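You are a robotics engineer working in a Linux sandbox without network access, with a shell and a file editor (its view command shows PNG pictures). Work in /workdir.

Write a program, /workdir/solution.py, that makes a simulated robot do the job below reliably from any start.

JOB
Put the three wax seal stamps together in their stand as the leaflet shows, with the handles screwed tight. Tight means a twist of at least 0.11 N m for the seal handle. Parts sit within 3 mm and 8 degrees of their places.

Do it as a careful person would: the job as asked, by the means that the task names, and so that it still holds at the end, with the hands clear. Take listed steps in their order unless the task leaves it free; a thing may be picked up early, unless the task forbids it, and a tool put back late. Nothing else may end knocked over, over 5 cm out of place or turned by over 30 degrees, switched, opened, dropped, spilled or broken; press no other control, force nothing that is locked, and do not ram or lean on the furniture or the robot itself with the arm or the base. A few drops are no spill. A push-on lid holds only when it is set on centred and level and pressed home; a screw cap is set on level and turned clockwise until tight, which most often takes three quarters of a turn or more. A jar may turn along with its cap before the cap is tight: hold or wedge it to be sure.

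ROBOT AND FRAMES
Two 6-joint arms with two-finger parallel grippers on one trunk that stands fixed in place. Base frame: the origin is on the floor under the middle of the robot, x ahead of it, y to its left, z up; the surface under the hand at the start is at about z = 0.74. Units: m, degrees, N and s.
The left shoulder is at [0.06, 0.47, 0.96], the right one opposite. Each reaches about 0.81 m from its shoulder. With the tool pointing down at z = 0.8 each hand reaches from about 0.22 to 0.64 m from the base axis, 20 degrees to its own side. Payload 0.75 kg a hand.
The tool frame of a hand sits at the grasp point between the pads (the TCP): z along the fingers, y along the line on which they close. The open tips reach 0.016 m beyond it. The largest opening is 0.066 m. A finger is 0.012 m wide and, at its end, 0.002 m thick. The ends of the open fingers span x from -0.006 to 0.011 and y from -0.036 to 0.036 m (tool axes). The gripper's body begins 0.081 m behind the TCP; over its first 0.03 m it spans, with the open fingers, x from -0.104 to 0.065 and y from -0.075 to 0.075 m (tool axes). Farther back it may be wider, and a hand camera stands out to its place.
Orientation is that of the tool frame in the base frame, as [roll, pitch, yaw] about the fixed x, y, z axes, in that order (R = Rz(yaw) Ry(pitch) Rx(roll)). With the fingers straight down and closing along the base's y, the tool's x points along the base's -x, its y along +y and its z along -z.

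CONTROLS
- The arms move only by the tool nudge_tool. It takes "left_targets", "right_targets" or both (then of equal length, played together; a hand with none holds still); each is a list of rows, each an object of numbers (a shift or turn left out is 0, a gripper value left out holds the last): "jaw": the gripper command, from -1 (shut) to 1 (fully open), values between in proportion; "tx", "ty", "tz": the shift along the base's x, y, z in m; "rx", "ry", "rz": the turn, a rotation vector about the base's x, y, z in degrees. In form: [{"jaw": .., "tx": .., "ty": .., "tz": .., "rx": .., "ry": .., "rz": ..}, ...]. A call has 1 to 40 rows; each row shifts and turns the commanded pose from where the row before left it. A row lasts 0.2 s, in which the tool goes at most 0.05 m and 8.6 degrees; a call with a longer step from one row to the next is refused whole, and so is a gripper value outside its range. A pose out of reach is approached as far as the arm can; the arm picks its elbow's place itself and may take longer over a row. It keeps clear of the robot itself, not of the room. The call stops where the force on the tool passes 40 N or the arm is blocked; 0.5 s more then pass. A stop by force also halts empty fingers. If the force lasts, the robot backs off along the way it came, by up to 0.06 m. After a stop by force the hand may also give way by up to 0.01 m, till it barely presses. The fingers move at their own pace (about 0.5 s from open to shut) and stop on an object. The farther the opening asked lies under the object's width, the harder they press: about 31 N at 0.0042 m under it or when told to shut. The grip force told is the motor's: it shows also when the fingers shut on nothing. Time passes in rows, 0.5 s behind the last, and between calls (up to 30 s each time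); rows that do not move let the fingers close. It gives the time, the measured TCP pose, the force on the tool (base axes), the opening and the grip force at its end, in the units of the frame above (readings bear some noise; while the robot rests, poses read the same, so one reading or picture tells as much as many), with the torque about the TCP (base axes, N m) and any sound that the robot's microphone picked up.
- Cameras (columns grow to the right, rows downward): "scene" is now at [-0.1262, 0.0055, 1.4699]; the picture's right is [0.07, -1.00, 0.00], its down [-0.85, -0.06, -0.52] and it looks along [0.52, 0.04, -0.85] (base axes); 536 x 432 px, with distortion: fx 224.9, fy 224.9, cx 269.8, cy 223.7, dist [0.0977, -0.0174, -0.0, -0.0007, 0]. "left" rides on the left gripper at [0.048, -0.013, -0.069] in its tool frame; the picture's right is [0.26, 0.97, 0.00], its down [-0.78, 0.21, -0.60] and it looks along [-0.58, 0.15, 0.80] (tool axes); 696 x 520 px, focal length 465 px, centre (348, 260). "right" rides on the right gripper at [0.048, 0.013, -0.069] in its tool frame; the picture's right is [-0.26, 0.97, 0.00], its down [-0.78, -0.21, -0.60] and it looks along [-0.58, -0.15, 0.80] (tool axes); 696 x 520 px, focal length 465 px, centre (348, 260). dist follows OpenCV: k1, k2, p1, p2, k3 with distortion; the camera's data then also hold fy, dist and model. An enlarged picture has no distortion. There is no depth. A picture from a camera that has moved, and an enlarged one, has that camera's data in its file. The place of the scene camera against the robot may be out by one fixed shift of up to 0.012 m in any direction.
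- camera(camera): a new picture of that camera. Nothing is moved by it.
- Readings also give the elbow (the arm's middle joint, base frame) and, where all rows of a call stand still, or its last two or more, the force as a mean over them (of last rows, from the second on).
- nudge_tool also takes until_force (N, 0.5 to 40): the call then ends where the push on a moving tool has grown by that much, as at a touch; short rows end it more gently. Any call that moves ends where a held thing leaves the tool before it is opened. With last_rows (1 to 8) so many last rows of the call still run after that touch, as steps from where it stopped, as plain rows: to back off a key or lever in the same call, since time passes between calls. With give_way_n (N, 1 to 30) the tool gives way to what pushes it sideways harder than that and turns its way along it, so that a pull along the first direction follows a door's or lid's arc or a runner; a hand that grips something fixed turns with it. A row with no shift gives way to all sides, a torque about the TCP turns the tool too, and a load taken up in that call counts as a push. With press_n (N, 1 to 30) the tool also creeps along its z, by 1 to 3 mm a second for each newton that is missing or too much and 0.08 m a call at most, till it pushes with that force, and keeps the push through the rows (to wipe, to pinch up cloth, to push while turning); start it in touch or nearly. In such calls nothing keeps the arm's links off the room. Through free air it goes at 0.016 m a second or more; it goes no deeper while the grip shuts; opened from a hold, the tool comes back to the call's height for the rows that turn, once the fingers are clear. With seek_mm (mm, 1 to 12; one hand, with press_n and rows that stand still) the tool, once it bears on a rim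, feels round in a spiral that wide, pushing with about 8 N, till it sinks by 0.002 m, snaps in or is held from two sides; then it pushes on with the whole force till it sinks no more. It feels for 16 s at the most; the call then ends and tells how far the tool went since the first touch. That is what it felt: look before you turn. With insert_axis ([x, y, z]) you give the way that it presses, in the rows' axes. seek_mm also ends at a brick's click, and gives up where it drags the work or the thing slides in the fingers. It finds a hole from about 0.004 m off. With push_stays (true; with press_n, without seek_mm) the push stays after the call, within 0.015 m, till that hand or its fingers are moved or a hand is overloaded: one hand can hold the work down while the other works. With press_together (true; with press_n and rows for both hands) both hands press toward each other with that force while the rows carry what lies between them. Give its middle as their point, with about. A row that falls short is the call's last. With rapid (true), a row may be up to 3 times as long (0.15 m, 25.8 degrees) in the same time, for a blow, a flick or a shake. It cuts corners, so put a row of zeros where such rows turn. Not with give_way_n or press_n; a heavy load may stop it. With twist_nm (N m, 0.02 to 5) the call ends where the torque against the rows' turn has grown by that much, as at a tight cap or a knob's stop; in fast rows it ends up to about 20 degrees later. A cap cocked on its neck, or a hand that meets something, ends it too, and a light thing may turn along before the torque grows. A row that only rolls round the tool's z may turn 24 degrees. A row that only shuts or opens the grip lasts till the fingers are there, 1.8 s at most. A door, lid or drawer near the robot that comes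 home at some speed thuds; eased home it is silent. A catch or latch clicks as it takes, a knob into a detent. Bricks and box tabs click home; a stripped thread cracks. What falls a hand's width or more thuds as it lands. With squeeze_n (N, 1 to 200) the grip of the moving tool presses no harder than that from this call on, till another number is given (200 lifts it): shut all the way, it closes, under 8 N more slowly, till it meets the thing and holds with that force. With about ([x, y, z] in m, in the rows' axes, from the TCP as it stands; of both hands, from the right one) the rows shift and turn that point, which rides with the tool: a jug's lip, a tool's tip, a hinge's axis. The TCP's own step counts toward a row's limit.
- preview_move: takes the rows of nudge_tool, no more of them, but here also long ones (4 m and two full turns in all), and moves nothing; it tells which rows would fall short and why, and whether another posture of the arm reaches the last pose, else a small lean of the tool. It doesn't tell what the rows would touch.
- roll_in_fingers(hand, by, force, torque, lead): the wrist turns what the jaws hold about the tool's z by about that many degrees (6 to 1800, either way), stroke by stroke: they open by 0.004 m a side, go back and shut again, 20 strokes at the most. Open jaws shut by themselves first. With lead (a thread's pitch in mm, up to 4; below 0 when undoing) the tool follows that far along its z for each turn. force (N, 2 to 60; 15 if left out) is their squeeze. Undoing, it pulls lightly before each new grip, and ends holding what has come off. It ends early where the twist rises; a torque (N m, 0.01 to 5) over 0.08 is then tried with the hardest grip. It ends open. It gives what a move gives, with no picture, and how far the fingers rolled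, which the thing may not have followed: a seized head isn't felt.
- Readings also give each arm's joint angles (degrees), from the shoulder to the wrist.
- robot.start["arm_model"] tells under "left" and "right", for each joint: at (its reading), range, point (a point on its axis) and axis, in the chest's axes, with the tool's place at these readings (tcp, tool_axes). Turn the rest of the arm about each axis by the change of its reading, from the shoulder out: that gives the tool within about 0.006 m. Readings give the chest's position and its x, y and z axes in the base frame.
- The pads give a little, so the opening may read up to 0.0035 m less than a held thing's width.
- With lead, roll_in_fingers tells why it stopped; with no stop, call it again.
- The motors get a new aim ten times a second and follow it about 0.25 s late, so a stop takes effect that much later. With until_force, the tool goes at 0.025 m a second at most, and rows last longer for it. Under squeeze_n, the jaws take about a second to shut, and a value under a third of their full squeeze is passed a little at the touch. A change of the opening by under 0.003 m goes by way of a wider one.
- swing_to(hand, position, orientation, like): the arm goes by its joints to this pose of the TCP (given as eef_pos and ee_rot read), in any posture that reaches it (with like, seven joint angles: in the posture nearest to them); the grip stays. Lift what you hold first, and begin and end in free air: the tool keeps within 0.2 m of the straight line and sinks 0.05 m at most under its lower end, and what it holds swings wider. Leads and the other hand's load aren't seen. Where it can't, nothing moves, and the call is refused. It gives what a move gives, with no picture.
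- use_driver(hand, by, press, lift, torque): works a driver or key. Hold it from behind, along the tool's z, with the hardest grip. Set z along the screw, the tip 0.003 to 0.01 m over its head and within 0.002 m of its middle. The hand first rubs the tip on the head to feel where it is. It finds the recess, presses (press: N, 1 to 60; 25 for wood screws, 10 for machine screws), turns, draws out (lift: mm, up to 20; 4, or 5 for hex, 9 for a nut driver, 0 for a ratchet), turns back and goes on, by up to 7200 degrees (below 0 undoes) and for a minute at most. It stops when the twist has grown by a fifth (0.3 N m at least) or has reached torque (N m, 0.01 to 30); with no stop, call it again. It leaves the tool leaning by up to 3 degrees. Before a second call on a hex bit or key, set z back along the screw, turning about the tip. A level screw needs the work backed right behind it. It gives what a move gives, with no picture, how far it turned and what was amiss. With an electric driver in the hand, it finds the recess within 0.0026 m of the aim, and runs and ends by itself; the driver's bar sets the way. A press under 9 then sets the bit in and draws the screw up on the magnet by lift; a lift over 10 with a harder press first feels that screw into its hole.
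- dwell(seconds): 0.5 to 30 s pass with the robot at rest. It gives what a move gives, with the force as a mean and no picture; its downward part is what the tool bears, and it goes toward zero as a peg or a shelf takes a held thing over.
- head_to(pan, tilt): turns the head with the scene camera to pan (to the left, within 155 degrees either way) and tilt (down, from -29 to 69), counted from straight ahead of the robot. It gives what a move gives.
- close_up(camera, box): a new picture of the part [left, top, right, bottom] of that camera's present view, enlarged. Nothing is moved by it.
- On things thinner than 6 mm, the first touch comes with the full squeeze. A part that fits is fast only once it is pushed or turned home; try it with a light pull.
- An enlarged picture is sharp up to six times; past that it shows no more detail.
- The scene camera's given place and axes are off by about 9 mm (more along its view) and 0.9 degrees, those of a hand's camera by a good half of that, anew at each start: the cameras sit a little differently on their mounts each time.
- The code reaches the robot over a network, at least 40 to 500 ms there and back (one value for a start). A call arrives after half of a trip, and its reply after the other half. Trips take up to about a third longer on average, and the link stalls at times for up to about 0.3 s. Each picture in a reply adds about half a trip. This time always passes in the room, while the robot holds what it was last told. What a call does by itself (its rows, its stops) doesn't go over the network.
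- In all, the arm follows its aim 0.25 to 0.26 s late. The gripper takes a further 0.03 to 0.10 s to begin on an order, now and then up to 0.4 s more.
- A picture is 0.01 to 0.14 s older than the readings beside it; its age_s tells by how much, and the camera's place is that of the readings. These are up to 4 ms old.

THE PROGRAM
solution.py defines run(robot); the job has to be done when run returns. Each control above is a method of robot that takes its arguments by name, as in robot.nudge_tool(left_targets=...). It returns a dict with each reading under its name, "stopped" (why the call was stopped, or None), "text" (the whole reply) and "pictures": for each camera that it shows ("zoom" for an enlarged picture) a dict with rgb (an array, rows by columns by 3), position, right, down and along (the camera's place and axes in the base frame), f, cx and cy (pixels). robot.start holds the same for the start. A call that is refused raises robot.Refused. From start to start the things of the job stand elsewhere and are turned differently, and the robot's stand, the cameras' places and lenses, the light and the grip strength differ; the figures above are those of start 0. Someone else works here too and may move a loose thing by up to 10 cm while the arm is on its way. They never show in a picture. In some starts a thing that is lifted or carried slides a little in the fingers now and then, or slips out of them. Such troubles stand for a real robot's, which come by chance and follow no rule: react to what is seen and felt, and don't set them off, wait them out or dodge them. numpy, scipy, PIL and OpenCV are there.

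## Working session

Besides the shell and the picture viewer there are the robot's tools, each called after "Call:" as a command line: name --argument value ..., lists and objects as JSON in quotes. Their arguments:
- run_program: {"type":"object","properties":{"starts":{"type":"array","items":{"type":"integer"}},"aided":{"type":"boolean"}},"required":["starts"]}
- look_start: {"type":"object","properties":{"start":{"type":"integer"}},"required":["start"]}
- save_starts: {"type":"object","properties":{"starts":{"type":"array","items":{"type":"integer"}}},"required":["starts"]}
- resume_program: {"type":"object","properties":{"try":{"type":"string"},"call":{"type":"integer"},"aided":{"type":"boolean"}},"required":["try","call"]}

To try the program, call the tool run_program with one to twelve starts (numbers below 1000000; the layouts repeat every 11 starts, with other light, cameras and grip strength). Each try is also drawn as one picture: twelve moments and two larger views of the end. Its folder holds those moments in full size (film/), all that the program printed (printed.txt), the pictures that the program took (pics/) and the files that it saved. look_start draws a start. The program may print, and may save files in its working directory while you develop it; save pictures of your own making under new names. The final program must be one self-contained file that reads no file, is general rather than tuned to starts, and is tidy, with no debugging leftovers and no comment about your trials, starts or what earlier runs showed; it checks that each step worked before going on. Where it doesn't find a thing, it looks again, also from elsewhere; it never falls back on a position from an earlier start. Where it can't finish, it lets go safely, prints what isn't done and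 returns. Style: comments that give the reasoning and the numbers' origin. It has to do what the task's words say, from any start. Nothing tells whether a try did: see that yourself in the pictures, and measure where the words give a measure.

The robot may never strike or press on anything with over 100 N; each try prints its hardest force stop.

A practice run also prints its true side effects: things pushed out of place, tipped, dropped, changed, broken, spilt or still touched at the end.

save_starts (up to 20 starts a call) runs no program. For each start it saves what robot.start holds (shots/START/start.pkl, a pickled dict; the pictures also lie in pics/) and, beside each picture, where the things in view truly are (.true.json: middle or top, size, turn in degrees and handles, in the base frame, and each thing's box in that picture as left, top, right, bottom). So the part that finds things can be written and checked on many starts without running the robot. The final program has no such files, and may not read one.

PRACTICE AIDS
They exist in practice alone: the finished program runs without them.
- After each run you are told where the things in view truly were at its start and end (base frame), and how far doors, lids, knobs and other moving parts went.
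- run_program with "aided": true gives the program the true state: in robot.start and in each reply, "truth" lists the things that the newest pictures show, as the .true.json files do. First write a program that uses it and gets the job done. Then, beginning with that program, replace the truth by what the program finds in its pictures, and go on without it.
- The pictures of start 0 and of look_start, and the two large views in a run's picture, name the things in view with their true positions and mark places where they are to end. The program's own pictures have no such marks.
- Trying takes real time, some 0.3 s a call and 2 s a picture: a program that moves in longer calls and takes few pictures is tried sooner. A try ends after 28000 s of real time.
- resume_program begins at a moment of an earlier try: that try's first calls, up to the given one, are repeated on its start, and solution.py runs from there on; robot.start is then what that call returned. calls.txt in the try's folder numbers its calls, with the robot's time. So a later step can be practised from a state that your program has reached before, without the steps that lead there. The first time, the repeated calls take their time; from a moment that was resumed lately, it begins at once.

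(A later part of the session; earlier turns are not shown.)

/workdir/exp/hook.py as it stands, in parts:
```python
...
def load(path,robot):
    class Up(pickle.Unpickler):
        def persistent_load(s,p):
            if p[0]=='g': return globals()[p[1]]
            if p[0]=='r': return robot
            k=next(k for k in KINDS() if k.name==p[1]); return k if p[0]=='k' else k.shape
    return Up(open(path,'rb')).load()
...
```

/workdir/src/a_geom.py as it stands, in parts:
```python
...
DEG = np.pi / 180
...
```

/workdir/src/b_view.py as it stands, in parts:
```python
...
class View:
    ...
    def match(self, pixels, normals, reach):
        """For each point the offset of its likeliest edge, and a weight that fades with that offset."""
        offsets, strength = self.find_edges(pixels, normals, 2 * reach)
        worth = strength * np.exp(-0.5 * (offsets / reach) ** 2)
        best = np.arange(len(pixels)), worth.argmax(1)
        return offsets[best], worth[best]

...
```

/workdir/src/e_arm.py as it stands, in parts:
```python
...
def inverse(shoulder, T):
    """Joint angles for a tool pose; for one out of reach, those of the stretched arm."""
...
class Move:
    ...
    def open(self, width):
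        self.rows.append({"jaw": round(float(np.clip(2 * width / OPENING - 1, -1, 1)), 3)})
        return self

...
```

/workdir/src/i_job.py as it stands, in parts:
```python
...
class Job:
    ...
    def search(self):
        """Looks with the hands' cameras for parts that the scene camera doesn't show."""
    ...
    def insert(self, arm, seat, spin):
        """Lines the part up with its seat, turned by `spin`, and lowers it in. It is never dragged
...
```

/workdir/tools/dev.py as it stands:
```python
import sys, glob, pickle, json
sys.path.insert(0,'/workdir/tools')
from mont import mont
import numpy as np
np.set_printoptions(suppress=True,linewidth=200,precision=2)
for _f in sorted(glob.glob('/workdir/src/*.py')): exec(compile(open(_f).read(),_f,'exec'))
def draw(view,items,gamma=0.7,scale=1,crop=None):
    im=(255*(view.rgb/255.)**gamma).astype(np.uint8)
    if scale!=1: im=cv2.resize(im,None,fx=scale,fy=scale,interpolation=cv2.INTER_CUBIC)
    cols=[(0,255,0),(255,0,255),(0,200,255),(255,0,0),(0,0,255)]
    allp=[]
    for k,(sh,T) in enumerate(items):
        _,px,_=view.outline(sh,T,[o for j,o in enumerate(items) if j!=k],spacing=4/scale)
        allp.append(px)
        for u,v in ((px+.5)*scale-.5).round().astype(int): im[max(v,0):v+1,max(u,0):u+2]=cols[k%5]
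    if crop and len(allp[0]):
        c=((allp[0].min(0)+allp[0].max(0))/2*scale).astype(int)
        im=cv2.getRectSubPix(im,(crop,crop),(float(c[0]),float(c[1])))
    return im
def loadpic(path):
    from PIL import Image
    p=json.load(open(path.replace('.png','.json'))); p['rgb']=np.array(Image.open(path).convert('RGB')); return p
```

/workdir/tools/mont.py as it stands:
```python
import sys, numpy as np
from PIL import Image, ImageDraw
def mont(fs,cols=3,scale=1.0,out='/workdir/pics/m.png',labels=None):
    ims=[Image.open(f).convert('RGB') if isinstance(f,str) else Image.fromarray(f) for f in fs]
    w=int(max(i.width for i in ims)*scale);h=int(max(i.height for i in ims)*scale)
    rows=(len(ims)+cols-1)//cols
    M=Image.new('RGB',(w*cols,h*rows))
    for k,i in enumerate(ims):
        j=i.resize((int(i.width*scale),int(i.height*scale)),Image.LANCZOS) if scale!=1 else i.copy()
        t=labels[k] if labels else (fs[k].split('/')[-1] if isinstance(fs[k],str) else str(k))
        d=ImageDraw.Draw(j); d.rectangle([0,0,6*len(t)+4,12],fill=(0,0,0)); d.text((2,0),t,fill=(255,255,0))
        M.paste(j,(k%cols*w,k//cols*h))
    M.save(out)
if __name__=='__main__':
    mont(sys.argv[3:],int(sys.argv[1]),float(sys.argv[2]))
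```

```bash
cd /workdir && cat exp/hook.py; cat tools/tr3.py; cat tools/tr4.py; cat tools/lg.sh; cat tools/calls.py
```

```text
# ======== dev hooks
import pickle, time, traceback, io, functools
np.set_printoptions(suppress=True,linewidth=200,precision=2)
U=np.r_[[1e3]*3,[1/DEG]*3]
LOG=[]; NP=[0]; NC=[0]; NPIC=[0]; NOW=[0.0]; OUT=open('dbg.txt','w'); JOB=[None]; TRUTH={}; RESUME=None; SEAT=[None]; NT=[0]; CAP=4
class Enough(Exception): pass
def say(*a): print('[%d %.0fs]'%(NC[0],NOW[0]),*a,file=OUT,flush=True)
def slim(r):
    r=dict(r); r['pictures']={k:{a:b for a,b in p.items() if a!='rgb'} for k,p in r.get('pictures',{}).items()}; return r
_call=Link.call
def call(self,name,**k):
    try: r=_call(self,name,**k)
    except Exception as e: say('REFUSED',name,e); raise
    NC[0]+=1; NOW[0]=r.get('time',NOW[0]); NPIC[0]+=len(r.get('pictures',{}))
    if NOW[0]>1800: raise Enough()
    if 'truth' in r: TRUTH['now']=r['truth']
    j=JOB[0]
    LOG.append((name,k,slim(r),time.time(),[(a.aim,a.error(),a.q) for a in j.arms] if j else None))
    if r.get('stopped'): say('STOP',r['stopped'])
    for x in r:
        if 'out of reach' in x: say('REACH',r[x])
    for l in r['text'].split('\n'):
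        if any(w in l.lower() for w in('sound','heard','click','thud','crack')): say('TEXT',l)
    return r
Link.call=call
NAMES={'square seal die':'square die','hexagonal seal die':'hexagonal die','oblong seal die':'oblong die','seal collar':'collar','seal handle':'handle','seal stand':'stand'}
def truth_of(thing):
    c=apply(thing.pose(),thing.kind.middle)
    ts=[t for t in TRUTH.get('now',[]) if NAMES.get(t['name'],'?') in thing.kind.name]
    return min(ts,key=lambda t:norm(np.array(t['centre'])-c),default=None)
def versus(thing):
    t=truth_of(thing)
    if t is None or thing.kind is STAND: return ''
    return 'err %s tilt %.0f/%s yaw %.0f/%s'%(((apply(thing.pose(),thing.kind.middle)-t['centre'])*1e3).round(1),lean_of(thing.pose())/DEG,t.get('tilt'),heading(thing.pose()[:3,0])/DEG,t.get('yaw'))
def overlay(view,shape,Ts,others):
    im=(255*(view.rgb/255.)**.7).astype(np.uint8)
    for T,col in zip(Ts,((255,0,255),(0,255,0))):
        for u,v in view.outline(shape,T,others,spacing=5)[1].round().astype(int): im[v:v+1,u:u+2]=col
    return im
_fit=World.fit
def fit(self,shot,thing,*a,**k):
    T,_,S=self.belief.expect(self.relation(shot,thing)); t=time.process_time()
    f=_fit(self,shot,thing,*a,**k); NP[0]+=1
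    C=shot.camera(self.belief.value)
    self.last='#%d %s %s sup %.2f n %d sur %.1f d %s %.1fs'%(NP[0],shot.arm.name[0] if shot.arm else 's',thing,f.support,f.count,f.surprise,(change(C@f.T,C@T)*U).round(1),time.process_time()-t)
    if f.count and (shot.arm or f.support<.4) and (thing is not self.stand or f.support<.5 or f.surprise>12): cv2.imwrite('fit%03d.jpg'%NP[0],overlay(shot.view,thing.shape,(T,f.T),self.in_front(shot,thing))[...,::-1],[1,85])
    return f
World.fit=fit
_see=World.see
def see(self,shot,thing,*a,**k):
    r=_see(self,shot,thing,*a,**k); say('    see',r,self.last,versus(thing) if r else ''); return r
World.see=see
def desc(arm):
    T=arm.pose(); az=heading(-np.cross(UP,T[:3,1])); lean=np.arctan2(T[:3,2]@[np.cos(az),np.sin(az),0],-T[2,2])
    return '%s %s az%.0f l%.0f bend%.0f w%.1f F%s M%s'%(arm.name[0],(T[:3,3]*1e3).round(1),az/DEG,lean/DEG,(arm.q[2]-CRANK)/DEG,arm.width*1e3,np.array(arm.reading('wrist_force')).round(0),np.array(arm.reading('torque')))
def show(x):
    if isinstance(x,Arm): return x.name
    if isinstance(x,Thing): return str(x)
    if isinstance(x,Seat): return 'seat '+x.kind.name
    if isinstance(x,Plan): return 'plan %s %s t%.0f direct %s hold %.0f %.1f'%(x.part,x.part.pose()[:3,3].round(3).tolist(),lean_of(x.part.pose())/DEG,x.direct,x.spare*1e3,x.rise*1e3)
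    if isinstance(x,float): return '%.4f'%x
    return str(x) if isinstance(x,(bool,int,str,type(None))) else '.'
def traced(cls,name):
    f=getattr(cls,name)
    @functools.wraps(f)
    def g(self,*a,**k):
        t=time.process_time(); n0=NC[0]
        if name=='insert': SEAT[0]=a[1]
        if name=='recover':
            NT[0]+=1
            if NT[0]>CAP: raise Enough()
        if name in('screw','insert','set_down','lay_down','recover','inspect','survey','search','transfer'): say(name,*map(show,a))
        try: r=f(self,*a,**k)
        except (Trouble,Halted) as e: say(' ',name,'RAISED',e); raise
        arm=next((x for x in (self,)+a if isinstance(x,Arm)),None)
        extra=''
        if name in('trim','sink','lower') and arm.load and SEAT[0] and SEAT[0].base:
            extra='foot %s it %d'%(((arm.load.pose()[:3,3]-SEAT[0].mouth())*1e3).round(2),NC[0]-n0); tr=truth_of(arm.load); extra+=' truth %s'%(tr and (tr['centre'],tr.get('tilt')),)
        if name=='is_filled': extra='%s off %s'%(a[1].part,(change(a[1].part.local,a[1].local)*U).round(1))
        say(' ',name,'->',show(r),desc(arm) if arm else '',extra,'cpu %.1f'%(time.process_time()-t)); return r
    setattr(cls,name,g)
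for n in 'next_move transfer reach_for pick lower set_down lay_down insert screw recover inspect is_filled survey search take_post withdraw'.split(): traced(Job,n)
traced(Arm,'trim'); traced(Arm,'sink')
_tight=Job.is_tight
def is_tight(seat,tw):
    r=_tight(seat,tw); t=truth_of(seat.part); a=next(a for a in JOB[0].arms if not a.parked)
    op=next((l[2][a.name+'_torque'][2] for l in LOG[::-1] if l[0]=='nudge_tool' and len(l[1].get(a.name+'_targets',()))==1),0)
    say('  stroke %.0f'%(seat.turned/DEG),np.array(tw[-1:]),'open %.2f'%op,r,t and (t['centre'],t.get('yaw'))); return r
Job.is_tight=staticmethod(is_tight)
class Pk(pickle.Pickler):
    def persistent_id(s,x):
        if isinstance(x,type) and globals().get(x.__name__) is x and x.__name__!='Rotation': return ('g',x.__name__)
        if isinstance(x,Kind): return ('k',x.name)
        if isinstance(x,Shape): return ('s',next(k.name for k in KINDS() if k.shape is x))
        if x is JOB[0].world.link.robot: return ('r','')
def KINDS(): return [STAND,BOARD,LEAFLET,COLLAR]+[k for s in STAMPS for k in s[1:]]
def load(path,robot):
    class Up(pickle.Unpickler):
        def persistent_load(s,p):
            if p[0]=='g': return globals()[p[1]]
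            if p[0]=='r': return robot
            k=next(k for k in KINDS() if k.name==p[1]); return k if p[0]=='k' else k.shape
    return Up(open(path,'rb')).load()
def checkpoint(job):
    r=job.world.link.reading; job.world.link.reading=slim(r)
    Pk(open('state%04d.pkl'%NC[0],'wb')).dump(job); job.world.link.reading=r
for n in('next_move','screw'):
    def g(self,*a,_f=getattr(Job,n)):
        checkpoint(self); pickle.dump(LOG,open('log.pkl','wb')); return _f(self,*a)
    setattr(Job,n,g)
_init=Job.__init__
def init(self,robot):
    if RESUME:
        d='/workdir/runs/%s/'%RESUME[0]
        class R:
            start=pickle.load(open(d+'start.pkl','rb'))
            def __getattr__(s,n): return getattr(robot,n)
        r=R(); vars(self).update(vars(load(d+'state%04d.pkl'%RESUME[1],r))); NC[0]=RESUME[1]; self.begin=lambda:None
        pickle.dump(r.start,open('start.pkl','wb'))
    else:
        _init(self,robot); pickle.dump(robot.start,open('start.pkl','wb'))
    JOB[0]=self
Job.__init__=init
Job.__getstate__=lambda s:{k:v for k,v in vars(s).items() if k!='begin'}
_run=run
def run(robot):
    try: _run(robot)
    except Enough: print('ENOUGH')
    except Exception: say(traceback.format_exc()); print('EXC',traceback.format_exc()[-300:])
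    finally: pickle.dump(LOG,open('log.pkl','wb')); print('sim %.0f s, %d calls, %d pictures, cpu %.0f'%(NOW[0],NC[0],NPIC[0],time.process_time()))
import sys,re,pickle; sys.path.insert(0,'/workdir/tools')
from dev import *
run=sys.argv[1]; L=pickle.load(open(f'/workdir/runs/{run}/log.pkl','rb')); lines=open(f'/workdir/runs/{run}/dbg.txt').read().split('\n')
tr=[(int(re.match(r'\[(\d+)',l)[1]),int(re.search(r' it (\d+)',l)[1]),l.split('None ')[1][0],'trim' in l) for l in lines if re.search(r'(trim|sink) ->',l)]
for k in map(int,sys.argv[2:]):
    (n,it,a,_),(m,_,_,_)=tr[2*k],tr[2*k+1]; i='lr'.index(a); sh=np.array([.06,.47*(1-2*i),.96]); nm=['left','right'][i]
    print('--',k,a); q0=L[n-it-1][4][i][2]; T0=forward(sh,q0); print((q0/DEG).round(1))
    for c in range(n-it-1,m):
        aim,err,q=L[c][4][i]; qa=inverse(sh,aim); T=forward(sh,q)
        print('T' if c<n else 'S','aim',((qa-q0)/DEG).round(2),'q',((q-q0)/DEG).round(2),'tcp',((T-T0)[:3,3]*1e3).round(1),'F',L[c][2].get(nm+'_wrist_force'))
import sys,re,pickle; sys.path.insert(0,'/workdir/tools')
from dev import *
run=sys.argv[1]; L=pickle.load(open(f'/workdir/runs/{run}/log.pkl','rb')); lines=open(f'/workdir/runs/{run}/dbg.txt').read().split('\n')
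tr=[(int(re.match(r'\[(\d+)',l)[1]),int(re.search(r' it (\d+)',l)[1]),l.split('None ')[1][0],'trim' in l) for l in lines if re.search(r'(trim|sink) ->',l)]
def jac(sh,q):
    T=forward(sh,q); return np.array([change(forward(sh,q+d),T) for d in 1e-5*np.eye(6)]).T/1e-5
for k in map(int,sys.argv[2:]):
    (n,it,a,_),(m,_,_,_)=tr[2*k],tr[2*k+1]; i='lr'.index(a); sh=np.array([.06,.47*(1-2*i),.96]); nm=['left','right'][i]
    print('--',k,a); q0=L[n-it-1][4][i][2]; T0=forward(sh,q0); print((q0/DEG).round(1))
    for c in range(n-it,m):
        aim,err,q=L[c][4][i]; qa=inverse(sh,aim); T=forward(sh,q); r=L[c][2]; F=np.array(r[nm+'_wrist_force']); M=np.array(r[nm+'_torque'])
        J=jac(sh,q); Jw=J.copy(); Jw[:3]+=np.cross(J[3:].T,-WRIST_TO_TCP*T[:3,2]).T
        tau=-(Jw.T@np.r_[F,M]); tau2=-(J.T@np.r_[F,M])
        print('T' if c<n else 'S','lead',((qa-q)/DEG).round(2),'tau',tau.round(2),'ja',r[nm+'_joint angles'],r[nm+'_elbow'],'t',r['time'])
#!/bin/bash
# tools/lg.sh RUN FROM TO : compact log by call number
awk -v a=${2:-0} -v b=${3:-99999} '{n=substr($1,2)+0; if (n>=a && n<=b) print}' /workdir/runs/$1/dbg.txt | grep -v -E 'take_post|next_move ->|transfer ->|search|release ->|insert ->|pick ->' | sed -E 's/ cpu [0-9.]+$//; s/ +/ /g; s/ [0-9.]+s( |$)/ /; s/ tilt 0\/0//; s/see True //; s/sup /s/; s/hexagonal/hex/; s/ \]/]/g; s/\[ /[/g; s/-0\. /0 /g; s/\. / /g' 
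import sys,pickle,numpy as np
np.set_printoptions(suppress=True,precision=2,linewidth=200)
L=pickle.load(open('/workdir/runs/%s/log.pkl'%sys.argv[1],'rb'))
for i in range(int(sys.argv[2]),int(sys.argv[3])+1):
    n,k,r,t,a=L[i-1]
    if n!='nudge_tool': print(i,n); continue
    s='left' if 'left_targets' in k else 'right'; rows=k[s+'_targets']; j=s=='right'
    print(i,s[0],len(rows),[x['jaw'] for x in rows if 'jaw' in x],{a:b for a,b in k.items() if 'targets' not in a},'%.0fs'%r['time'],np.array(r[s+'_eef_pos'])*1e3,'w',r[s+'_gripper_width'],'g',r[s+'_grip_force'],'F',np.array(r[s+'_wrist_force']).round(0),r['stopped'] or '')
```

```bash
cd /workdir && for s in 1 2 9 3; do echo == $s; grep -E "^\[[0-9]+ [0-9]+s\] (insert|  trim|  sink|  lower)" runs/024_start$s/dbg.txt | sed -E 's/ cpu.*//; s/ +/ /g; s/-> None//; s/ F\[.*foot/ foot/; s/ truth.*//; s/\[[0-9. -]+\] az/az/; s/ w[0-9.]+//' | awk '/insert/{printf "\n%s", $0; next} /trim/{printf "\n   %s", $0; next} {sub(/.*foot/,""); printf " => %s", $0}' ; echo; done | cut -c1-170
```

```text
== 1

[39 78s] insert left seat square die .
   [49 95s] trim  l az-44 l25 bend58 foot [ 0.44 -0.76 4.69] it 6 =>  [ 0.34 1.15 -7.02] it 5 =>  [ 0.85 1.03 -7.41] it 1
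[70 136s] insert left seat oblong die .
   [80 152s] trim  l az-59 l40 bend42 foot [ 0.72 -0.62 4.62] it 6 =>  [ 0.15 1.56 -2.56] it 4
   [90 163s] trim  l az-59 l39 bend41 foot [ 0.45 -0.52 4.76] it 2 =>  [ 0.22 1.26 -2.61] it 4
   [102 177s] trim  l az-59 l40 bend42 foot [ 1.44 -1.65 6.21] it 3 =>  [ 0.24 0.89 -5.25] it 4 =>  [ 0.71 0.04 -7.28] it 1
[121 210s] insert left seat hexagonal die .
   [132 229s] trim  l az-53 l27 bend45 foot [-0.36 -0.45 6.06] it 7 =>  [-1.12 -0.82 -1.23] it 4
   [144 242s] trim  l az-53 l27 bend44 foot [ 0.86 -0.68 6.69] it 4 =>  [ 0.32 0.47 -2.45] it 4
   [155 255s] trim  l az-52 l27 bend43 foot [ 2.25 -2.06 8.62] it 3 =>  [ 0.53 0.96 -6.87] it 5 =>  [ 1.7 -0.43 -7.4 ] it 1
[175 291s] insert left seat collar .
   [183 305s] trim  l az-23 l16 bend43 foot [ 1.1 -0.38 5.22] it 4 =>  [-1.92 2.35 -5.01] it 2 =>  [ 0.51 0.71 -21.64] it 1
[217 380s] insert right seat collar .
   [229 401s] trim  r az45 l21 bend38 foot [1.27 0.29 7.1 ] it 7 =>  [-0.53 -1.51 -5.63] it 3 =>  [ 1.07 -0.09 -24.21] it 1
[249 442s] insert left seat collar .
   [257 458s] trim  l az-54 l26 bend40 foot [ 1.04 -0.72 5.24] it 2 =>  [-0.96 1. -5.85] it 3 =>  [ -0.09 0.21 -22.45] it 1
[277 496s] insert left seat teal handle .
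   [288 515s] trim  l az-1 l35 bend37 foot [-0.4 -1.58 2.37] it 7 =>  [ 0.15 -0.37 -0.62] it 3
   [300 529s] trim  l az0 l36 bend38 foot [ 0.44 -0.42 4.79] it 5 =>  [-0.33 1.7 -3.61] it 4 =>  [ 3.91 0.99 -3.42] it 1 =>  [-220.63 -21.03 -66.84] it 1
[400 793s] insert left seat red handle .
   [410 810s] trim  l az-8 l21 bend45 foot [ 0.58 -0.41 4.48] it 5 =>  [-0.31 1.32 -3.82] it 5 =>  [ 2.22 0.99 -3.66] it 1
[500 1064s] insert right seat yellow handle .
   [511 1084s] trim  r az82 l29 bend39 foot [-0.52 0.12 1.47] it 7 =>  [ 1.08 0.8 -3.33] it 4 =>  [ 2.42 1.84 -3.21] it 1
== 2

[50 89s] insert right seat square die .
   [61 106s] trim  r az39 l50 bend35 foot [ 0.18 -0.1 6.4 ] it 7 =>  [-2.24 -1.26 -1.42] it 3
   [75 121s] trim  r az39 l50 bend36 foot [ 1.55 -0.43 5.93] it 7 =>  [-0.59 -1.56 -5.92] it 3 =>  [ 0.34 -0.97 -6.85] it 1
[93 154s] insert right seat oblong die .
   [101 169s] trim  r az68 l25 bend39 foot [0.35 0.64 3.04] it 4 =>  [ 0.47 -0.25 -3.05] it 3
   [114 183s] trim  r az68 l25 bend38 foot [0.74 0.49 8.08] it 6 =>  [-0.84 -1.3 -1.52] it 4
   [128 199s] trim  r az68 l25 bend38 foot [ 2.17 2.04 10.9 ] it 6 =>  [-0. -0.07 -1.69] it 4
   [140 211s] trim  r az69 l26 bend39 foot [ 0.45 -0.95 4.75] it 4 =>  [ 0.06 -1.26 -2.15] it 4
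   [154 226s] trim  r az71 l28 bend42 foot [-0.05 1.32 7.41] it 6 =>  [-1.84 0.2 -0.98] it 3
   [168 241s] trim  r az72 l29 bend43 foot [ 1.91 -0.54 4.72] it 7 =>  [ 0.53 -1.5 -6.46] it 4 =>  [ 1.31 -1.15 -7.83] it 1
[189 284s] insert left seat hexagonal die .
   [198 300s] trim  l az-39 l34 bend50 foot [ 0.84 -0.33 6.18] it 4 =>  [-0.55 -0.5 -1.16] it 3
   [210 314s] trim  l az-39 l31 bend46 foot [ 0.58 -0.57 3.97] it 5 =>  [ 0.09 0.2 -2.26] it 3
   [220 326s] trim  l az-39 l31 bend45 foot [ 1.61 -1.25 6.49] it 3 =>  [ 0.15 1.44 -5.33] it 4 =>  [ 0.64 1.19 -7.2 ] it 1
[241 366s] insert left seat collar .
   [247 378s] trim  l az-37 l16 bend39 foot [ 1. -0.83 6.06] it 2 =>  [-1.13 0.98 -4.34] it 4 =>  [ -0.01 0.27 -21.31] it 1
[269 423s] insert right seat collar .
   [278 440s] trim  r az45 l21 bend36 foot [0.38 0.64 4.8 ] it 3 =>  [-0.13 -1.87 -5.77] it 3 =>  [ 1.03 -0.54 -21.77] it 1
[297 477s] insert right seat collar .
   [309 496s] trim  r az39 l36 bend41 foot [ 0.44 -0.36 4.64] it 7 =>  [-1.62 -1.17 -4.9 ] it 3 =>  [ 0.21 -0.93 -21.73] it 1
[330 542s] insert left seat teal handle .
   [342 562s] trim  l az-7 l36 bend39 foot [ 1.04 -2.27 4.09] it 7 =>  [ 1.1 -0.45 -3.78] it 6 =>  [ 1.86 -1.02 -3.01] it 1 =>  [-226.02 -16.07 -66.24] it 1
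[449 835s] insert left seat red handle .
   [459 852s] trim  l az-8 l26 bend46 foot [ 0.09 -0.67 3.49] it 5 =>  [ 0.05 0.46 -3.03] it 4 =>  [ 2.59 -0.31 -3.48] it 1 =>  [-227.35 0.62 -65.86] it 1
[555 1111s] insert right seat yellow handle .
   [566 1130s] trim  r az82 l29 bend36 foot [0.51 0.7 5.28] it 6 =>  [-0.84 0.67 -0.64] it 4
   [581 1148s] trim  r az83 l31 bend37 foot [-0.31 1.53 8.11] it 7 =>  [-1.16 0.8 -0.41] it 4
   [596 1165s] trim  r az83 l32 bend39 foot [0.4 2.46 9.17] it 7 =>  [-0.94 1.16 -0.36] it 4
   [607 1177s] trim  r az83 l32 bend40 foot [ 0.39 -1.17 6.64] it 3 =>  [ 0.5 -0.69 -0.38] it 4
   [620 1192s] trim  r az83 l33 bend42 foot [-0.35 0.38 7.62] it 5 =>  [-2.05 1.06 -0.29] it 4
   [630 1204s] trim  r az82 l34 bend44 foot [2.27 0.19 3.22] it 2 =>  [ 1.1 -0.5 -3.22] it 5 =>  [ 2.48 1.59 -3.32] it 1
== 9

[40 69s] insert left seat square die .
   [49 83s] trim  l az-37 l15 bend40 foot [ 0.49 -0.66 2.74] it 4 =>  [-0.27 0.61 -6.2 ] it 3 =>  [ 0.17 0.46 -6.75] it 1
[68 116s] insert left seat oblong die .
   [79 131s] trim  l az-74 l44 bend37 foot [ 0.11 -0.63 3.76] it 7 =>  [-1.16 0.34 -5.08] it 4 =>  [-0.55 -0.65 -6.11] it 1
[101 169s] insert right seat hexagonal die .
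   [110 184s] trim  r az47 l41 bend44 foot [1.14 0.66 5.23] it 3 =>  [-0.42 -0.22 -5.49] it 4 =>  [ 0.34 0.77 -5.75] it 1
[130 223s] insert left seat collar .
   [140 238s] trim  l az-36 l16 bend42 foot [ 1.06 -0.35 5.32] it 5 =>  [-1.29 0.89 -4.85] it 3 =>  [ -0.25 0.01 -21.05] it 1
[160 278s] insert right seat collar .
   [169 292s] trim  r az39 l36 bend56 foot [1.08 1.3 6.75] it 4 =>  [-1.55 -0.95 -5.44] it 3 =>  [ -0.86 -0.13 -20.74] it 1 =>  [-236.55 155.74 -58.72] it 1 =>  [-230.27 
[220 399s] insert left seat collar .
   [226 411s] trim  l az-44 l26 bend39 foot [ 0.96 -0.81 5.34] it 1 =>  [-1.58 1.53 -4.67] it 3 =>  [ 0.23 -0.1 -21.27] it 1
[246 446s] insert left seat teal handle .
   [251 456s] trim  l az-6 l36 bend40 foot [ 0.37 -0.55 4.37] it 1 =>  [-0.41 -1.42 -0.14] it 3
   [262 466s] trim  l az-6 l35 bend40 foot [ 0.96 -0.85 8.87] it 4 =>  [ 1.26 0.33 -2.83] it 4 =>  [ 1.98 -0.16 -3.28] it 1
[345 684s] insert left seat red handle .
   [350 693s] trim  l az-6 l25 bend47 foot [ 0.51 -0.26 2.9 ] it 1 =>  [-0.05 0.54 -2.77] it 4 =>  [ 1.42 -0.54 -3.28] it 1
[430 915s] insert right seat yellow handle .
   [441 932s] trim  r az83 l35 bend39 foot [0.44 0.25 6.21] it 6 =>  [-1.56 -0.49 -2.67] it 4 =>  [-1.3 0.48 -2.64] it 1
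== 3

[57 115s] insert right seat square die .
   [68 134s] trim  r az59 l50 bend34 foot [0.09 1.76 7.02] it 7 =>  [-1.59 -0.32 -1.97] it 3
   [79 149s] trim  r az60 l50 bend35 foot [1.47 0.97 8.72] it 3 =>  [-1.39 0.14 -2.42] it 4
   [90 164s] trim  r az60 l48 bend32 foot [1.06 1.79 5.08] it 2 =>  [-0.16 1.26 -2.02] it 4
   [106 185s] trim  r az60 l48 bend33 foot [-0.76 -0.22 3.15] it 7 =>  [-1.86 -0.98 -1.76] it 3
   [116 198s] trim  r az60 l49 bend34 foot [-0.66 1.22 4.63] it 3 =>  [-1.68 -0.16 -4.69] it 4 =>  [-0.53 0.87 -6.63] it 1 =>  [-278.22 54.11 -31.03] it 1
[151 278s] insert right seat oblong die .
   [163 301s] trim  r az14 l27 bend41 foot [ 1.04 -0.29 4.31] it 7 =>  [-1.01 -0.78 -5.27] it 4 =>  [ 0.53 -0.71 -7.24] it 1
[182 339s] insert right seat hexagonal die .
   [188 354s] trim  r az37 l35 bend40 foot [0.77 0.55 1.99] it 2 =>  [-0.92 -0.17 -6.43] it 3 =>  [ 0.02 0.74 -6.68] it 1
[209 404s] insert left seat collar .
   [219 422s] trim  l az-29 l40 bend43 foot [ 1.03 -0.42 4.29] it 5 =>  [-1.78 1.06 -6.7 ] it 3 =>  [ -0.72 0.29 -21.4 ] it 1
[238 468s] insert right seat collar .
   [248 487s] trim  r az22 l25 bend41 foot [0.49 0.63 4.5 ] it 5 =>  [-0.69 0.24 -6.18] it 3 =>  [ 0.12 1.31 -21.65] it 1 =>  [-214.47 211.61 -65.06] it 1
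[284 573s] insert right seat collar .
   [294 592s] trim  r az36 l35 bend39 foot [0.3 0.21 3.96] it 4 =>  [-1.75 -0.09 -5.75] it 3 =>  [ -0.91 0.48 -20.96] it 1
[315 641s] insert left seat teal handle .
   [323 656s] trim  l az-24 l54 bend36 foot [ 0.46 -0.09 3.11] it 3 =>  [ 1.55 -0.26 0.68] it 3
   [331 668s] trim  l az-24 l56 bend38 foot [ 0.46 -0.48 4.87] it 1 =>  [ 0.69 -0.7 0.82] it 3
   [345 687s] trim  l az-24 l56 bend38 foot [ 1.71 -0.2 5.86] it 7 =>  [ 1.33 -0.72 1.19] it 4
   [358 705s] trim  l az-24 l56 bend38 foot [-0.45 0.38 5.58] it 5 =>  [-2.11 -0.57 -1.95] it 4 =>  [ 0.15 -1.92 -2.75] it 1 =>  [-247.69 133.6 -46.8 ] it 1 =>  [-216.81 
[496 1069s] insert left seat red handle .
   [503 1084s] trim  l az-7 l46 bend37 foot [ 0.61 -0.46 4.71] it 2 =>  [-0.73 -0.49 -3.08] it 3 =>  [ 1.31 -0.68 -3.02] it 1
[596 1358s] insert right seat yellow handle .
   [603 1374s] trim  r az75 l35 bend41 foot [0.35 0.29 2.85] it 3 =>  [-1.41 0.9 -3.03] it 4 =>  [-0.54 2.04 -2.82] it 1
```

```bash
cd /workdir && cat > tools/tr5.py <<'E'
import sys,re,pickle; sys.path.insert(0,'/workdir/tools')
from dev import *
# joint changes in trim/sink calls: aim change vs. joint change
for run in sys.argv[1:]:
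    L=pickle.load(open(f'/workdir/runs/{run}/log.pkl','rb')); lines=open(f'/workdir/runs/{run}/dbg.txt').read().split('\n')
    tr=[(int(re.match(r'\[(\d+)',l)[1]),int(re.search(r' it (\d+)',l)[1]),l.split('None ')[1][0],'trim' in l) for l in lines if re.search(r'(trim|sink) ->',l)]
    for k in range(len(tr)//2):
        (n,it,a,_),(m,_,_,_)=tr[2*k],tr[2*k+1]; i='lr'.index(a); sh=np.array([.06,.47*(1-2*i),.96])
        q0=L[n-1][4][i][2]; a0=inverse(sh,L[n-1][4][i][0])
        s='%2d %s lead %s |'%(k,a,((a0-q0)/DEG).round(2)[[0,2,3,4,5]])
        for c in range(n,min(m,n+2)):
            q=L[c][4][i][2]; s+=' %s'%((q-q0)/DEG).round(2)
        print(re.sub(' +',' ',s))
E
python3 tools/tr5.py 024_start2 024_start3 | head -50
```

```text
 0 r lead [ 0.21 -0.18 -0.06 -0.09 0.11] | [ 0.18 0.28 0.61 -0.86 -0.31 0.89] [ 0.12 0.35 0.39 0.01 -0.12 -0.03]
 1 r lead [ 0.11 -0.52 -0.31 0.1 0.51] | [ 0.03 0.46 -0.09 -0.64 0.21 0.77] [ 0.03 0.67 -0.18 -0.47 0.26 0.64]
 2 r lead [-0.17 -0.75 0.16 0.03 -0.13] | [-0.08 0.52 -0.17 0.18 0.22 -0.32] [-0.11 0.68 -0.28 0.24 -0.05 -0.41]
 3 r lead [-0.11 -0.17 0.26 -0.33 -0.23] | [-0.02 0.38 0.33 0.13 -0.32 -0.43] [-0.02 0.55 0.64 0.07 -0.64 -0.21]
 4 r lead [-0.08 -0.07 0.18 -0.29 -0.13] | [-0. 0.18 0.72 0.01 -0.47 -0.19] [ 0.01 0.71 0.76 0. -0.62 -0.2 ]
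 5 r lead [-0.12 -0.34 0.32 -0.15 -0.23] | [ 0. 0.3 0.14 0.13 -0.14 -0.35] [-0.03 0.43 0.36 0.21 -0.5 -0.24]
 6 r lead [-0.15 -0.27 0.36 0.05 -0.19] | [-0.05 0.75 -0.16 0.2 0.38 -0.3 ] [-0.08 0.85 -0.18 0.35 0.13 -0.36]
 7 r lead [ 0.05 -0.66 -0.08 0.16 0.41] | [-0.02 0.25 0.02 0.11 0.18 -0.16] [-0.04 0.6 -0.02 0.03 0.15 0.25]
 8 l lead [-0.2 -0.65 -0.08 0.08 0.12] | [-0.11 0.58 -0.11 0.11 0.26 -0.26] [-0.08 0.72 -0.21 -0.17 0.07 0.24]
 9 l lead [-0.14 -0.49 -0. -0.04 -0.16] | [-0.02 0.56 -0.16 0.12 0.21 -0.1 ] [-0.03 0.59 -0.13 0.02 -0.05 -0.05]
10 l lead [ 0.1 -0.61 0.17 -0.03 0.03] | [ 0. 0.33 -0.16 -0.01 0.03 0.01] [ 0.01 0.69 -0.22 -0.03 0.02 0.03]
11 l lead [ 0. -0.37 -0.03 -0.1 -0.03] | [-0.02 0.07 0.19 0.02 -0.36 -0.06] [-0.01 0.79 0.17 0.01 -0.06 -0.01]
12 r lead [-0.15 -0.67 -0.06 0.18 0.05] | [-0.09 0.51 0.06 -0.04 -0.16 -0.16] [-0.15 0.69 0.1 0.1 -0.2 -0.01]
13 r lead [-0.08 -0.72 0.52 0.08 -0.49] | [-0.02 0.19 -0.17 0.13 0.06 -0.03] [ 0.01 0.42 0.11 -0.01 -0.33 0.07]
14 l lead [-0.09 -0.74 0.29 0.2 0.1 ] | [-0.01 0.32 -0.15 0.28 0.29 0.07] [ 0.01 0.51 -0.14 0.1 0.15 0.34]
15 l lead [ 0.18 -0.63 0.1 0.09 -0.06] | [ 0.03 0.13 -0.05 0.01 -0.08 -0.01] [ 0.1 0.61 -0. -0.07 -0.21 0.05]
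16 r lead [ 0.03 -0.61 -0.01 0.19 0.22] | [-0.01 0.25 0.14 0. 0.03 -0.05] [ 0.04 0.41 0.15 -0.11 0.01 0.08]
17 r lead [-0.1 -0.09 0.12 -0.14 -0.02] | [ 0.03 0.3 0.1 -0.09 -0.07 -0.15] [-0.05 0.54 0.48 0.21 -0.47 -0.36]
18 r lead [-0.1 -0.26 0.11 -0.04 0.1 ] | [-0. 0.22 0.05 0.01 -0.33 0.05] [ 0.02 0.83 -0. -0.16 -0.04 0.3 ]
19 r lead [ 0.02 -0.4 0.24 -0.3 0.19] | [ 0.01 0.56 -0.27 -0.08 -0.13 0.19] [ 0.01 0.76 -0.27 -0.11 -0.07 0.23]
20 r lead [ 0.19 -0.23 0.25 -0.21 0.16] | [ 0.11 0.51 0.03 0.04 -0.31 0.1 ] [ 0.09 0.66 0.12 0.05 -0.25 0.15]
21 r lead [-0.05 -1.15 -0.09 0.71 0.39] | [-0.03 0.25 -0.33 0.13 0.65 0.03] [-0.01 0.48 -0.39 -0.03 0.6 0.07]
 0 r lead [-0.13 -0.22 0. 0.07 0.2 ] | [-0.03 0.48 0.27 0.14 -0.06 0.08] [-0.08 0.44 0.44 0.24 -0.06 -0.27]
 1 r lead [ 0.12 -0.41 0.22 0.02 -0.13] | [ 0.01 0.23 0.19 0.4 -0.09 -0.6 ] [ 0.01 0.76 0.13 0.15 -0.11 -0.41]
 2 r lead [ 0.05 -0.64 0.25 -0.04 -0.23] | [-0. 0.21 -0.01 -0.2 0.06 0.17] [ 0.02 0.48 -0.05 -0.03 0.12 -0.09]
 3 r lead [-0.11 -0.52 -0.07 0.21 0.33] | [ 0.01 0.37 -0.25 -0.55 0.58 0.82] [ 0.01 0.48 -0.21 -0.06 0.2 0.23]
 4 r lead [ 0.11 -0.45 -0.01 -0.13 0.03] | [ 0.05 0.16 0.04 -0.17 0.09 0.12] [ 0.02 0.43 0.36 0.81 -0.52 -0.92]
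 5 r lead [ 0.03 -0.64 0.33 0.2 -0.49] | [-0. 0.25 0.04 0.44 0.2 -0.6 ] [ 0. 0.47 0.02 0.34 0.15 -0.5 ]
 6 r lead [-0.03 -0.58 0.05 -0.07 -0.05] | [-0.01 0.32 0.03 0.12 0.24 -0.02] [-0. 0.39 0.05 0.09 -0.04 0.01]
 7 l lead [-0.11 -0.53 -0.26 0.18 0.35] | [-0. 0.31 -0.14 -0.44 -0.07 0.5 ] [-0.07 0.66 0.02 -0.1 0.24 -0. ]
 8 r lead [ 0.1 -0.42 -0.05 -0.33 -0.06] | [ 0.04 0.59 -0.02 -0.05 -0.15 0.12] [ 0.03 0.6 0.13 0.08 -0.65 0.04]
 9 r lead [ 0.14 -0.29 -0.19 -0.27 0.05] | [ 0.06 0.36 -0.13 0.1 0.16 -0.27] [ 0.02 0.73 -0.04 0.22 -0.1 -0.47]
10 l lead [ 0.15 -0.19 0.44 -0.14 -0.4 ] | [ 0. 0.18 0.19 0.72 -0.21 -0.86] [ 0.04 0.29 -0.08 0.23 -0.15 -0.12]
11 l lead [ 0.15 -0.34 0.03 -0.18 -0.05] | [ 0. 0.35 -0.06 0.02 -0.1 -0.13] [ 0.02 0.42 -0.12 0.11 -0.24 -0.13]
12 l lead [-0.08 -0.49 0.09 -0.15 0.14] | [-0.02 0.16 -0.03 -0.26 -0.25 0.28] [-0. 0.4 -0.03 -0.16 -0.19 0.28]
13 l lead [-0.1 -0.14 0.24 -0.36 -0.04] | [-0.01 0.38 0.18 0.39 -0.66 -0.39] [-0.09 0.56 0.16 0.28 -0.46 -0.28]
14 l lead [ 0.06 -0.55 0.12 0.04 0.19] | [-0.05 0.61 -0.12 0.08 0.19 -0.1 ] [-0.12 0.78 -0.22 0.15 0.18 -0.44]
15 r lead [ 0.05 -0.76 0.18 0.38 0.16] | [ 0.06 0.24 -0.14 -0.12 0.33 0.15] [ 0.06 0.6 -0.25 -0.15 0.38 0.21]
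```

```bash
cd /workdir && python3 tools/tr4.py 024_start2 16 17 | sed -E 's/ +/ /g; s/ja \[.*//' | cut -c1-150; python3 tools/tr3.py 024_start2 16 17| sed -E 's/ +/ /g' | cut -c1-170
```

```text
-- 16 r
[ 35. 52.3 46.7 25.3 62.2 -51.4]
T lead [ 0.04 -1.8 -0.3 0.2 -0.16 -0.13] tau [ 0.98 -0.77 -1.49 -0.03 0.37 0.02] 
T lead [ 0.11 -1.87 -0.18 0.31 -0.1 -0.11] tau [-0.2 -1.05 0.75 -0.01 -0.39 -0.03] 
T lead [ 0.09 -1.78 -0.23 0.21 0.01 -0. ] tau [ 0.32 -1.21 0.22 0.1 0.15 0.03] 
T lead [ 0.08 -1.79 -0.25 0.15 -0.07 0.04] tau [-0.41 -1.19 -0.94 0.13 0.3 0.04] 
T lead [ 0.05 -1.79 -0.34 0.03 -0.15 0.23] tau [-0.6 -1.65 -0.55 0.12 0.32 0.05] 
T lead [ 0.03 -1.81 -0.61 -0.01 0.19 0.22] tau [-0.51 -1.71 0.66 -0.04 -0.34 0.01] 
S lead [ 0.04 -0.4 -0.7 -0.01 0.14 0.25] tau [-0.08 1.73 -0.67 -0.03 0.15 0. ] 
S lead [-0.01 -0.2 -0.74 0.1 0.17 0.13] tau [ 0.05 2.55 0.44 0.03 -0.2 -0.02] 
S lead [ 0.01 -0. -0.51 -0.17 0.11 0.36] tau [0.28 3.71 0.22 0.04 0.36 0.05] 
S lead [ 0.02 0.27 -0.35 -0.15 0.04 0.33] tau [-0.22 4.27 2.05 0.14 -0.43 0.05] 
-- 17 r
[ 34.5 51.5 48.7 26.9 60.8 -53.4]
T lead [ 0.17 -1.8 -0.5 0.03 -0.03 0.12] tau [ 0.47 -0.61 0.57 -0.01 -0.4 -0.03] 
T lead [ 0.18 -1.76 -0.59 0.17 0.13 0.39] tau [ 0.07 -1.28 -0.37 0.09 0.01 0.02] 
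T lead [ 0.15 -1.8 -0.46 0.38 -0.01 -0.11] tau [ 0.09 -0.21 -0.98 0.06 0.29 0.05] 
T lead [ 0.13 -1.7 -0.65 0.19 0.14 0.15] tau [ 0.87 -1.48 -0.51 -0.01 -0.09 -0.01] 
T lead [ 0.08 -1.64 -0.36 0.22 -0.04 -0.08] tau [ 0.43 0.33 -1.18 0.02 0.33 0.01] 
T lead [ 0.02 -1.81 0.16 0.08 -0.3 0.02] tau [-0.21 -0.57 0.7 0.13 -0.35 0.06] 
T lead [-0.1 -1.72 -0.09 0.12 -0.14 -0.02] tau [-0.15 -1.21 0.13 -0.08 0.03 -0.03] 
S lead [-0.14 -0.43 -0.19 0.21 -0.07 0.14] tau [-0.31 1.37 0.37 0.16 -0.15 0.1 ] 
S lead [-0.05 -0.31 -0.58 -0.09 0.33 0.35] tau [-0.24 2.47 1.37 0.09 -0.3 0.07] 
S lead [-0.03 -0.07 -0.36 -0.13 0.15 0.52] tau [-0.32 4.51 0.46 -0.02 0.43 0.04] 
S lead [-0.03 0.18 -0.16 -0.13 0.1 0.14] tau [-0.11 5.11 0.89 0.15 0.31 0.12] 
-- 16 r
[ 35. 52.3 46.7 25.3 62.2 -51.4]
T aim [-0.18 -0.15 -0.9 0.5 0.37 0.05] q [0. 0. 0. 0. 0. 0.] tcp [0. 0. 0.] F None
T aim [-0.05 -1.78 -0.41 0.11 0.01 -0.12] q [-0.08 0.02 -0.11 -0.08 0.18 0.01] tcp [ 0.5 -0.9 0.2] F [-10.3, -9.0, -4.1]
T aim [ 0.02 -1.79 -0.38 0.12 0. -0.13] q [-0.09 0.07 -0.2 -0.2 0.1 -0.02] tcp [ 1.2 -1. 0.1] F [13.0, 9.2, 1.3]
T aim [ 0.11 -1.79 -0.37 0.13 0.1 -0.14] q [ 0.03 -0.01 -0.15 -0.09 0.1 -0.14] tcp [0.1 0.2 0.8] F [7.2, 4.5, -1.0]
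T aim [ 0.1 -1.78 -0.39 0.12 0.23 -0.13] q [ 0.02 0.01 -0.14 -0.03 0.3 -0.17] tcp [-0.6 -0. 0.5] F [-4.5, -2.0, -3.3]
T aim [ 0.06 -1.77 -0.42 0.11 0.21 -0.12] q [ 0.01 0.02 -0.08 0.09 0.36 -0.35] tcp [-1.1 -0. 0.1] F [0.8, 2.1, -3.1]
T aim [ 0.02 -1.8 -0.37 0.12 0.05 -0.13] q [-0.02 0.01 0.24 0.13 -0.14 -0.34] tcp [-0.4 -0.2 -1.4] F [14.4, 10.8, 0.3]
S aim [ 0.01 -0.14 -0.32 0.12 0.02 -0.14] q [-0.02 0.27 0.38 0.13 -0.11 -0.4 ] tcp [-1.2 -0.8 -5.1] F [-14.4, -9.8, 0.2]
S aim [ 0.01 0.23 -0.34 0.12 0.04 -0.14] q [ 0.03 0.43 0.39 0.02 -0.13 -0.27] tcp [-1.6 -0.8 -7.1] F [-6.7, -4.9, 3.6]
S aim [ 0.01 0.61 -0.38 0.12 0.06 -0.13] q [-0. 0.61 0.13 0.29 -0.05 -0.49] tcp [-1.4 -0.1 -7.2] F [-16.2, -11.7, 3.0]
S aim [ 0.01 0.95 -0.35 0.12 0.04 -0.13] q [-0.01 0.69 0. 0.27 -0. -0.47] tcp [-1.2 -0. -7.3] F [0.2, 0.2, 8.2]
-- 17 r
[ 34.5 51.5 48.7 26.9 60.8 -53.4]
T aim [-0.17 -2.93 -0.15 0.67 -0.25 -0.38] q [0. 0. 0. 0. 0. 0.] tcp [0. 0. 0.] F None
T aim [ 0.12 -1.76 -0.41 0.14 -0.21 -0.11] q [-0.05 0.04 0.09 0.11 -0.19 -0.24] tcp [ 0.5 -0.2 -0.7] F [9.5, 5.2, 1.2]
T aim [ 0.25 -1.78 -0.36 0.15 -0.28 -0.14] q [ 0.07 -0.02 0.24 -0.02 -0.42 -0.53] tcp [ 0.1 0.5 -0.9] F [2.5, 1.6, -1.8]
T aim [ 0.33 -1.77 -0.38 0.15 -0.25 -0.14] q [ 0.18 0.03 0.09 -0.23 -0.23 -0.04] tcp [-0.6 1. -1. ] F [-8.4, -5.8, -2.4]
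T aim [ 0.37 -1.76 -0.4 0.14 -0.28 -0.13] q [ 0.24 -0.07 0.25 -0.05 -0.43 -0.27] tcp [-1.1 1.9 -0.5] F [3.4, 0.4, -2.0]
T aim [ 0.32 -1.75 -0.41 0.14 -0.27 -0.12] q [ 0.24 -0.12 -0.05 -0.08 -0.22 -0.04] tcp [-0.7 2.3 1.7] F [-12.2, -9.1, -2.3]
T aim [ 0.25 -1.77 -0.39 0.14 -0.11 -0.13] q [ 0.23 0.05 -0.56 0.06 0.2 -0.16] tcp [-0.7 3. 2.9] F [9.7, 6.8, 1.4]
T aim [ 0.12 -1.76 -0.4 0.14 0.15 -0.13] q [ 0.23 -0.04 -0.31 0.02 0.3 -0.11] tcp [-1.6 2.3 2.2] F [6.1, 4.6, -1.0]
S aim [ 0.12 -0.17 -0.41 0.14 0.16 -0.13] q [ 0.26 0.26 -0.22 -0.07 0.23 -0.26] tcp [-2.2 2. -1.8] F [-2.6, -1.4, 2.2]
S aim [ 0.12 0.19 -0.41 0.14 0.16 -0.12] q [ 0.17 0.5 0.16 0.23 -0.17 -0.47] tcp [-2.2 1.4 -6.1] F [1.7, 1.3, 5.1]
S aim [ 0.12 0.54 -0.39 0.14 0.15 -0.13] q [ 0.16 0.61 -0.02 0.27 -0.01 -0.65] tcp [-2.2 1.5 -6.2] F [-17.9, -11.4, 4.2]
S aim [ 0.12 0.92 -0.43 0.14 0.17 -0.11] q [ 0.16 0.75 -0.27 0.26 0.07 -0.26] tcp [-1.8 1.8 -6.3] F [-16.3, -10.9, 5.7]
```

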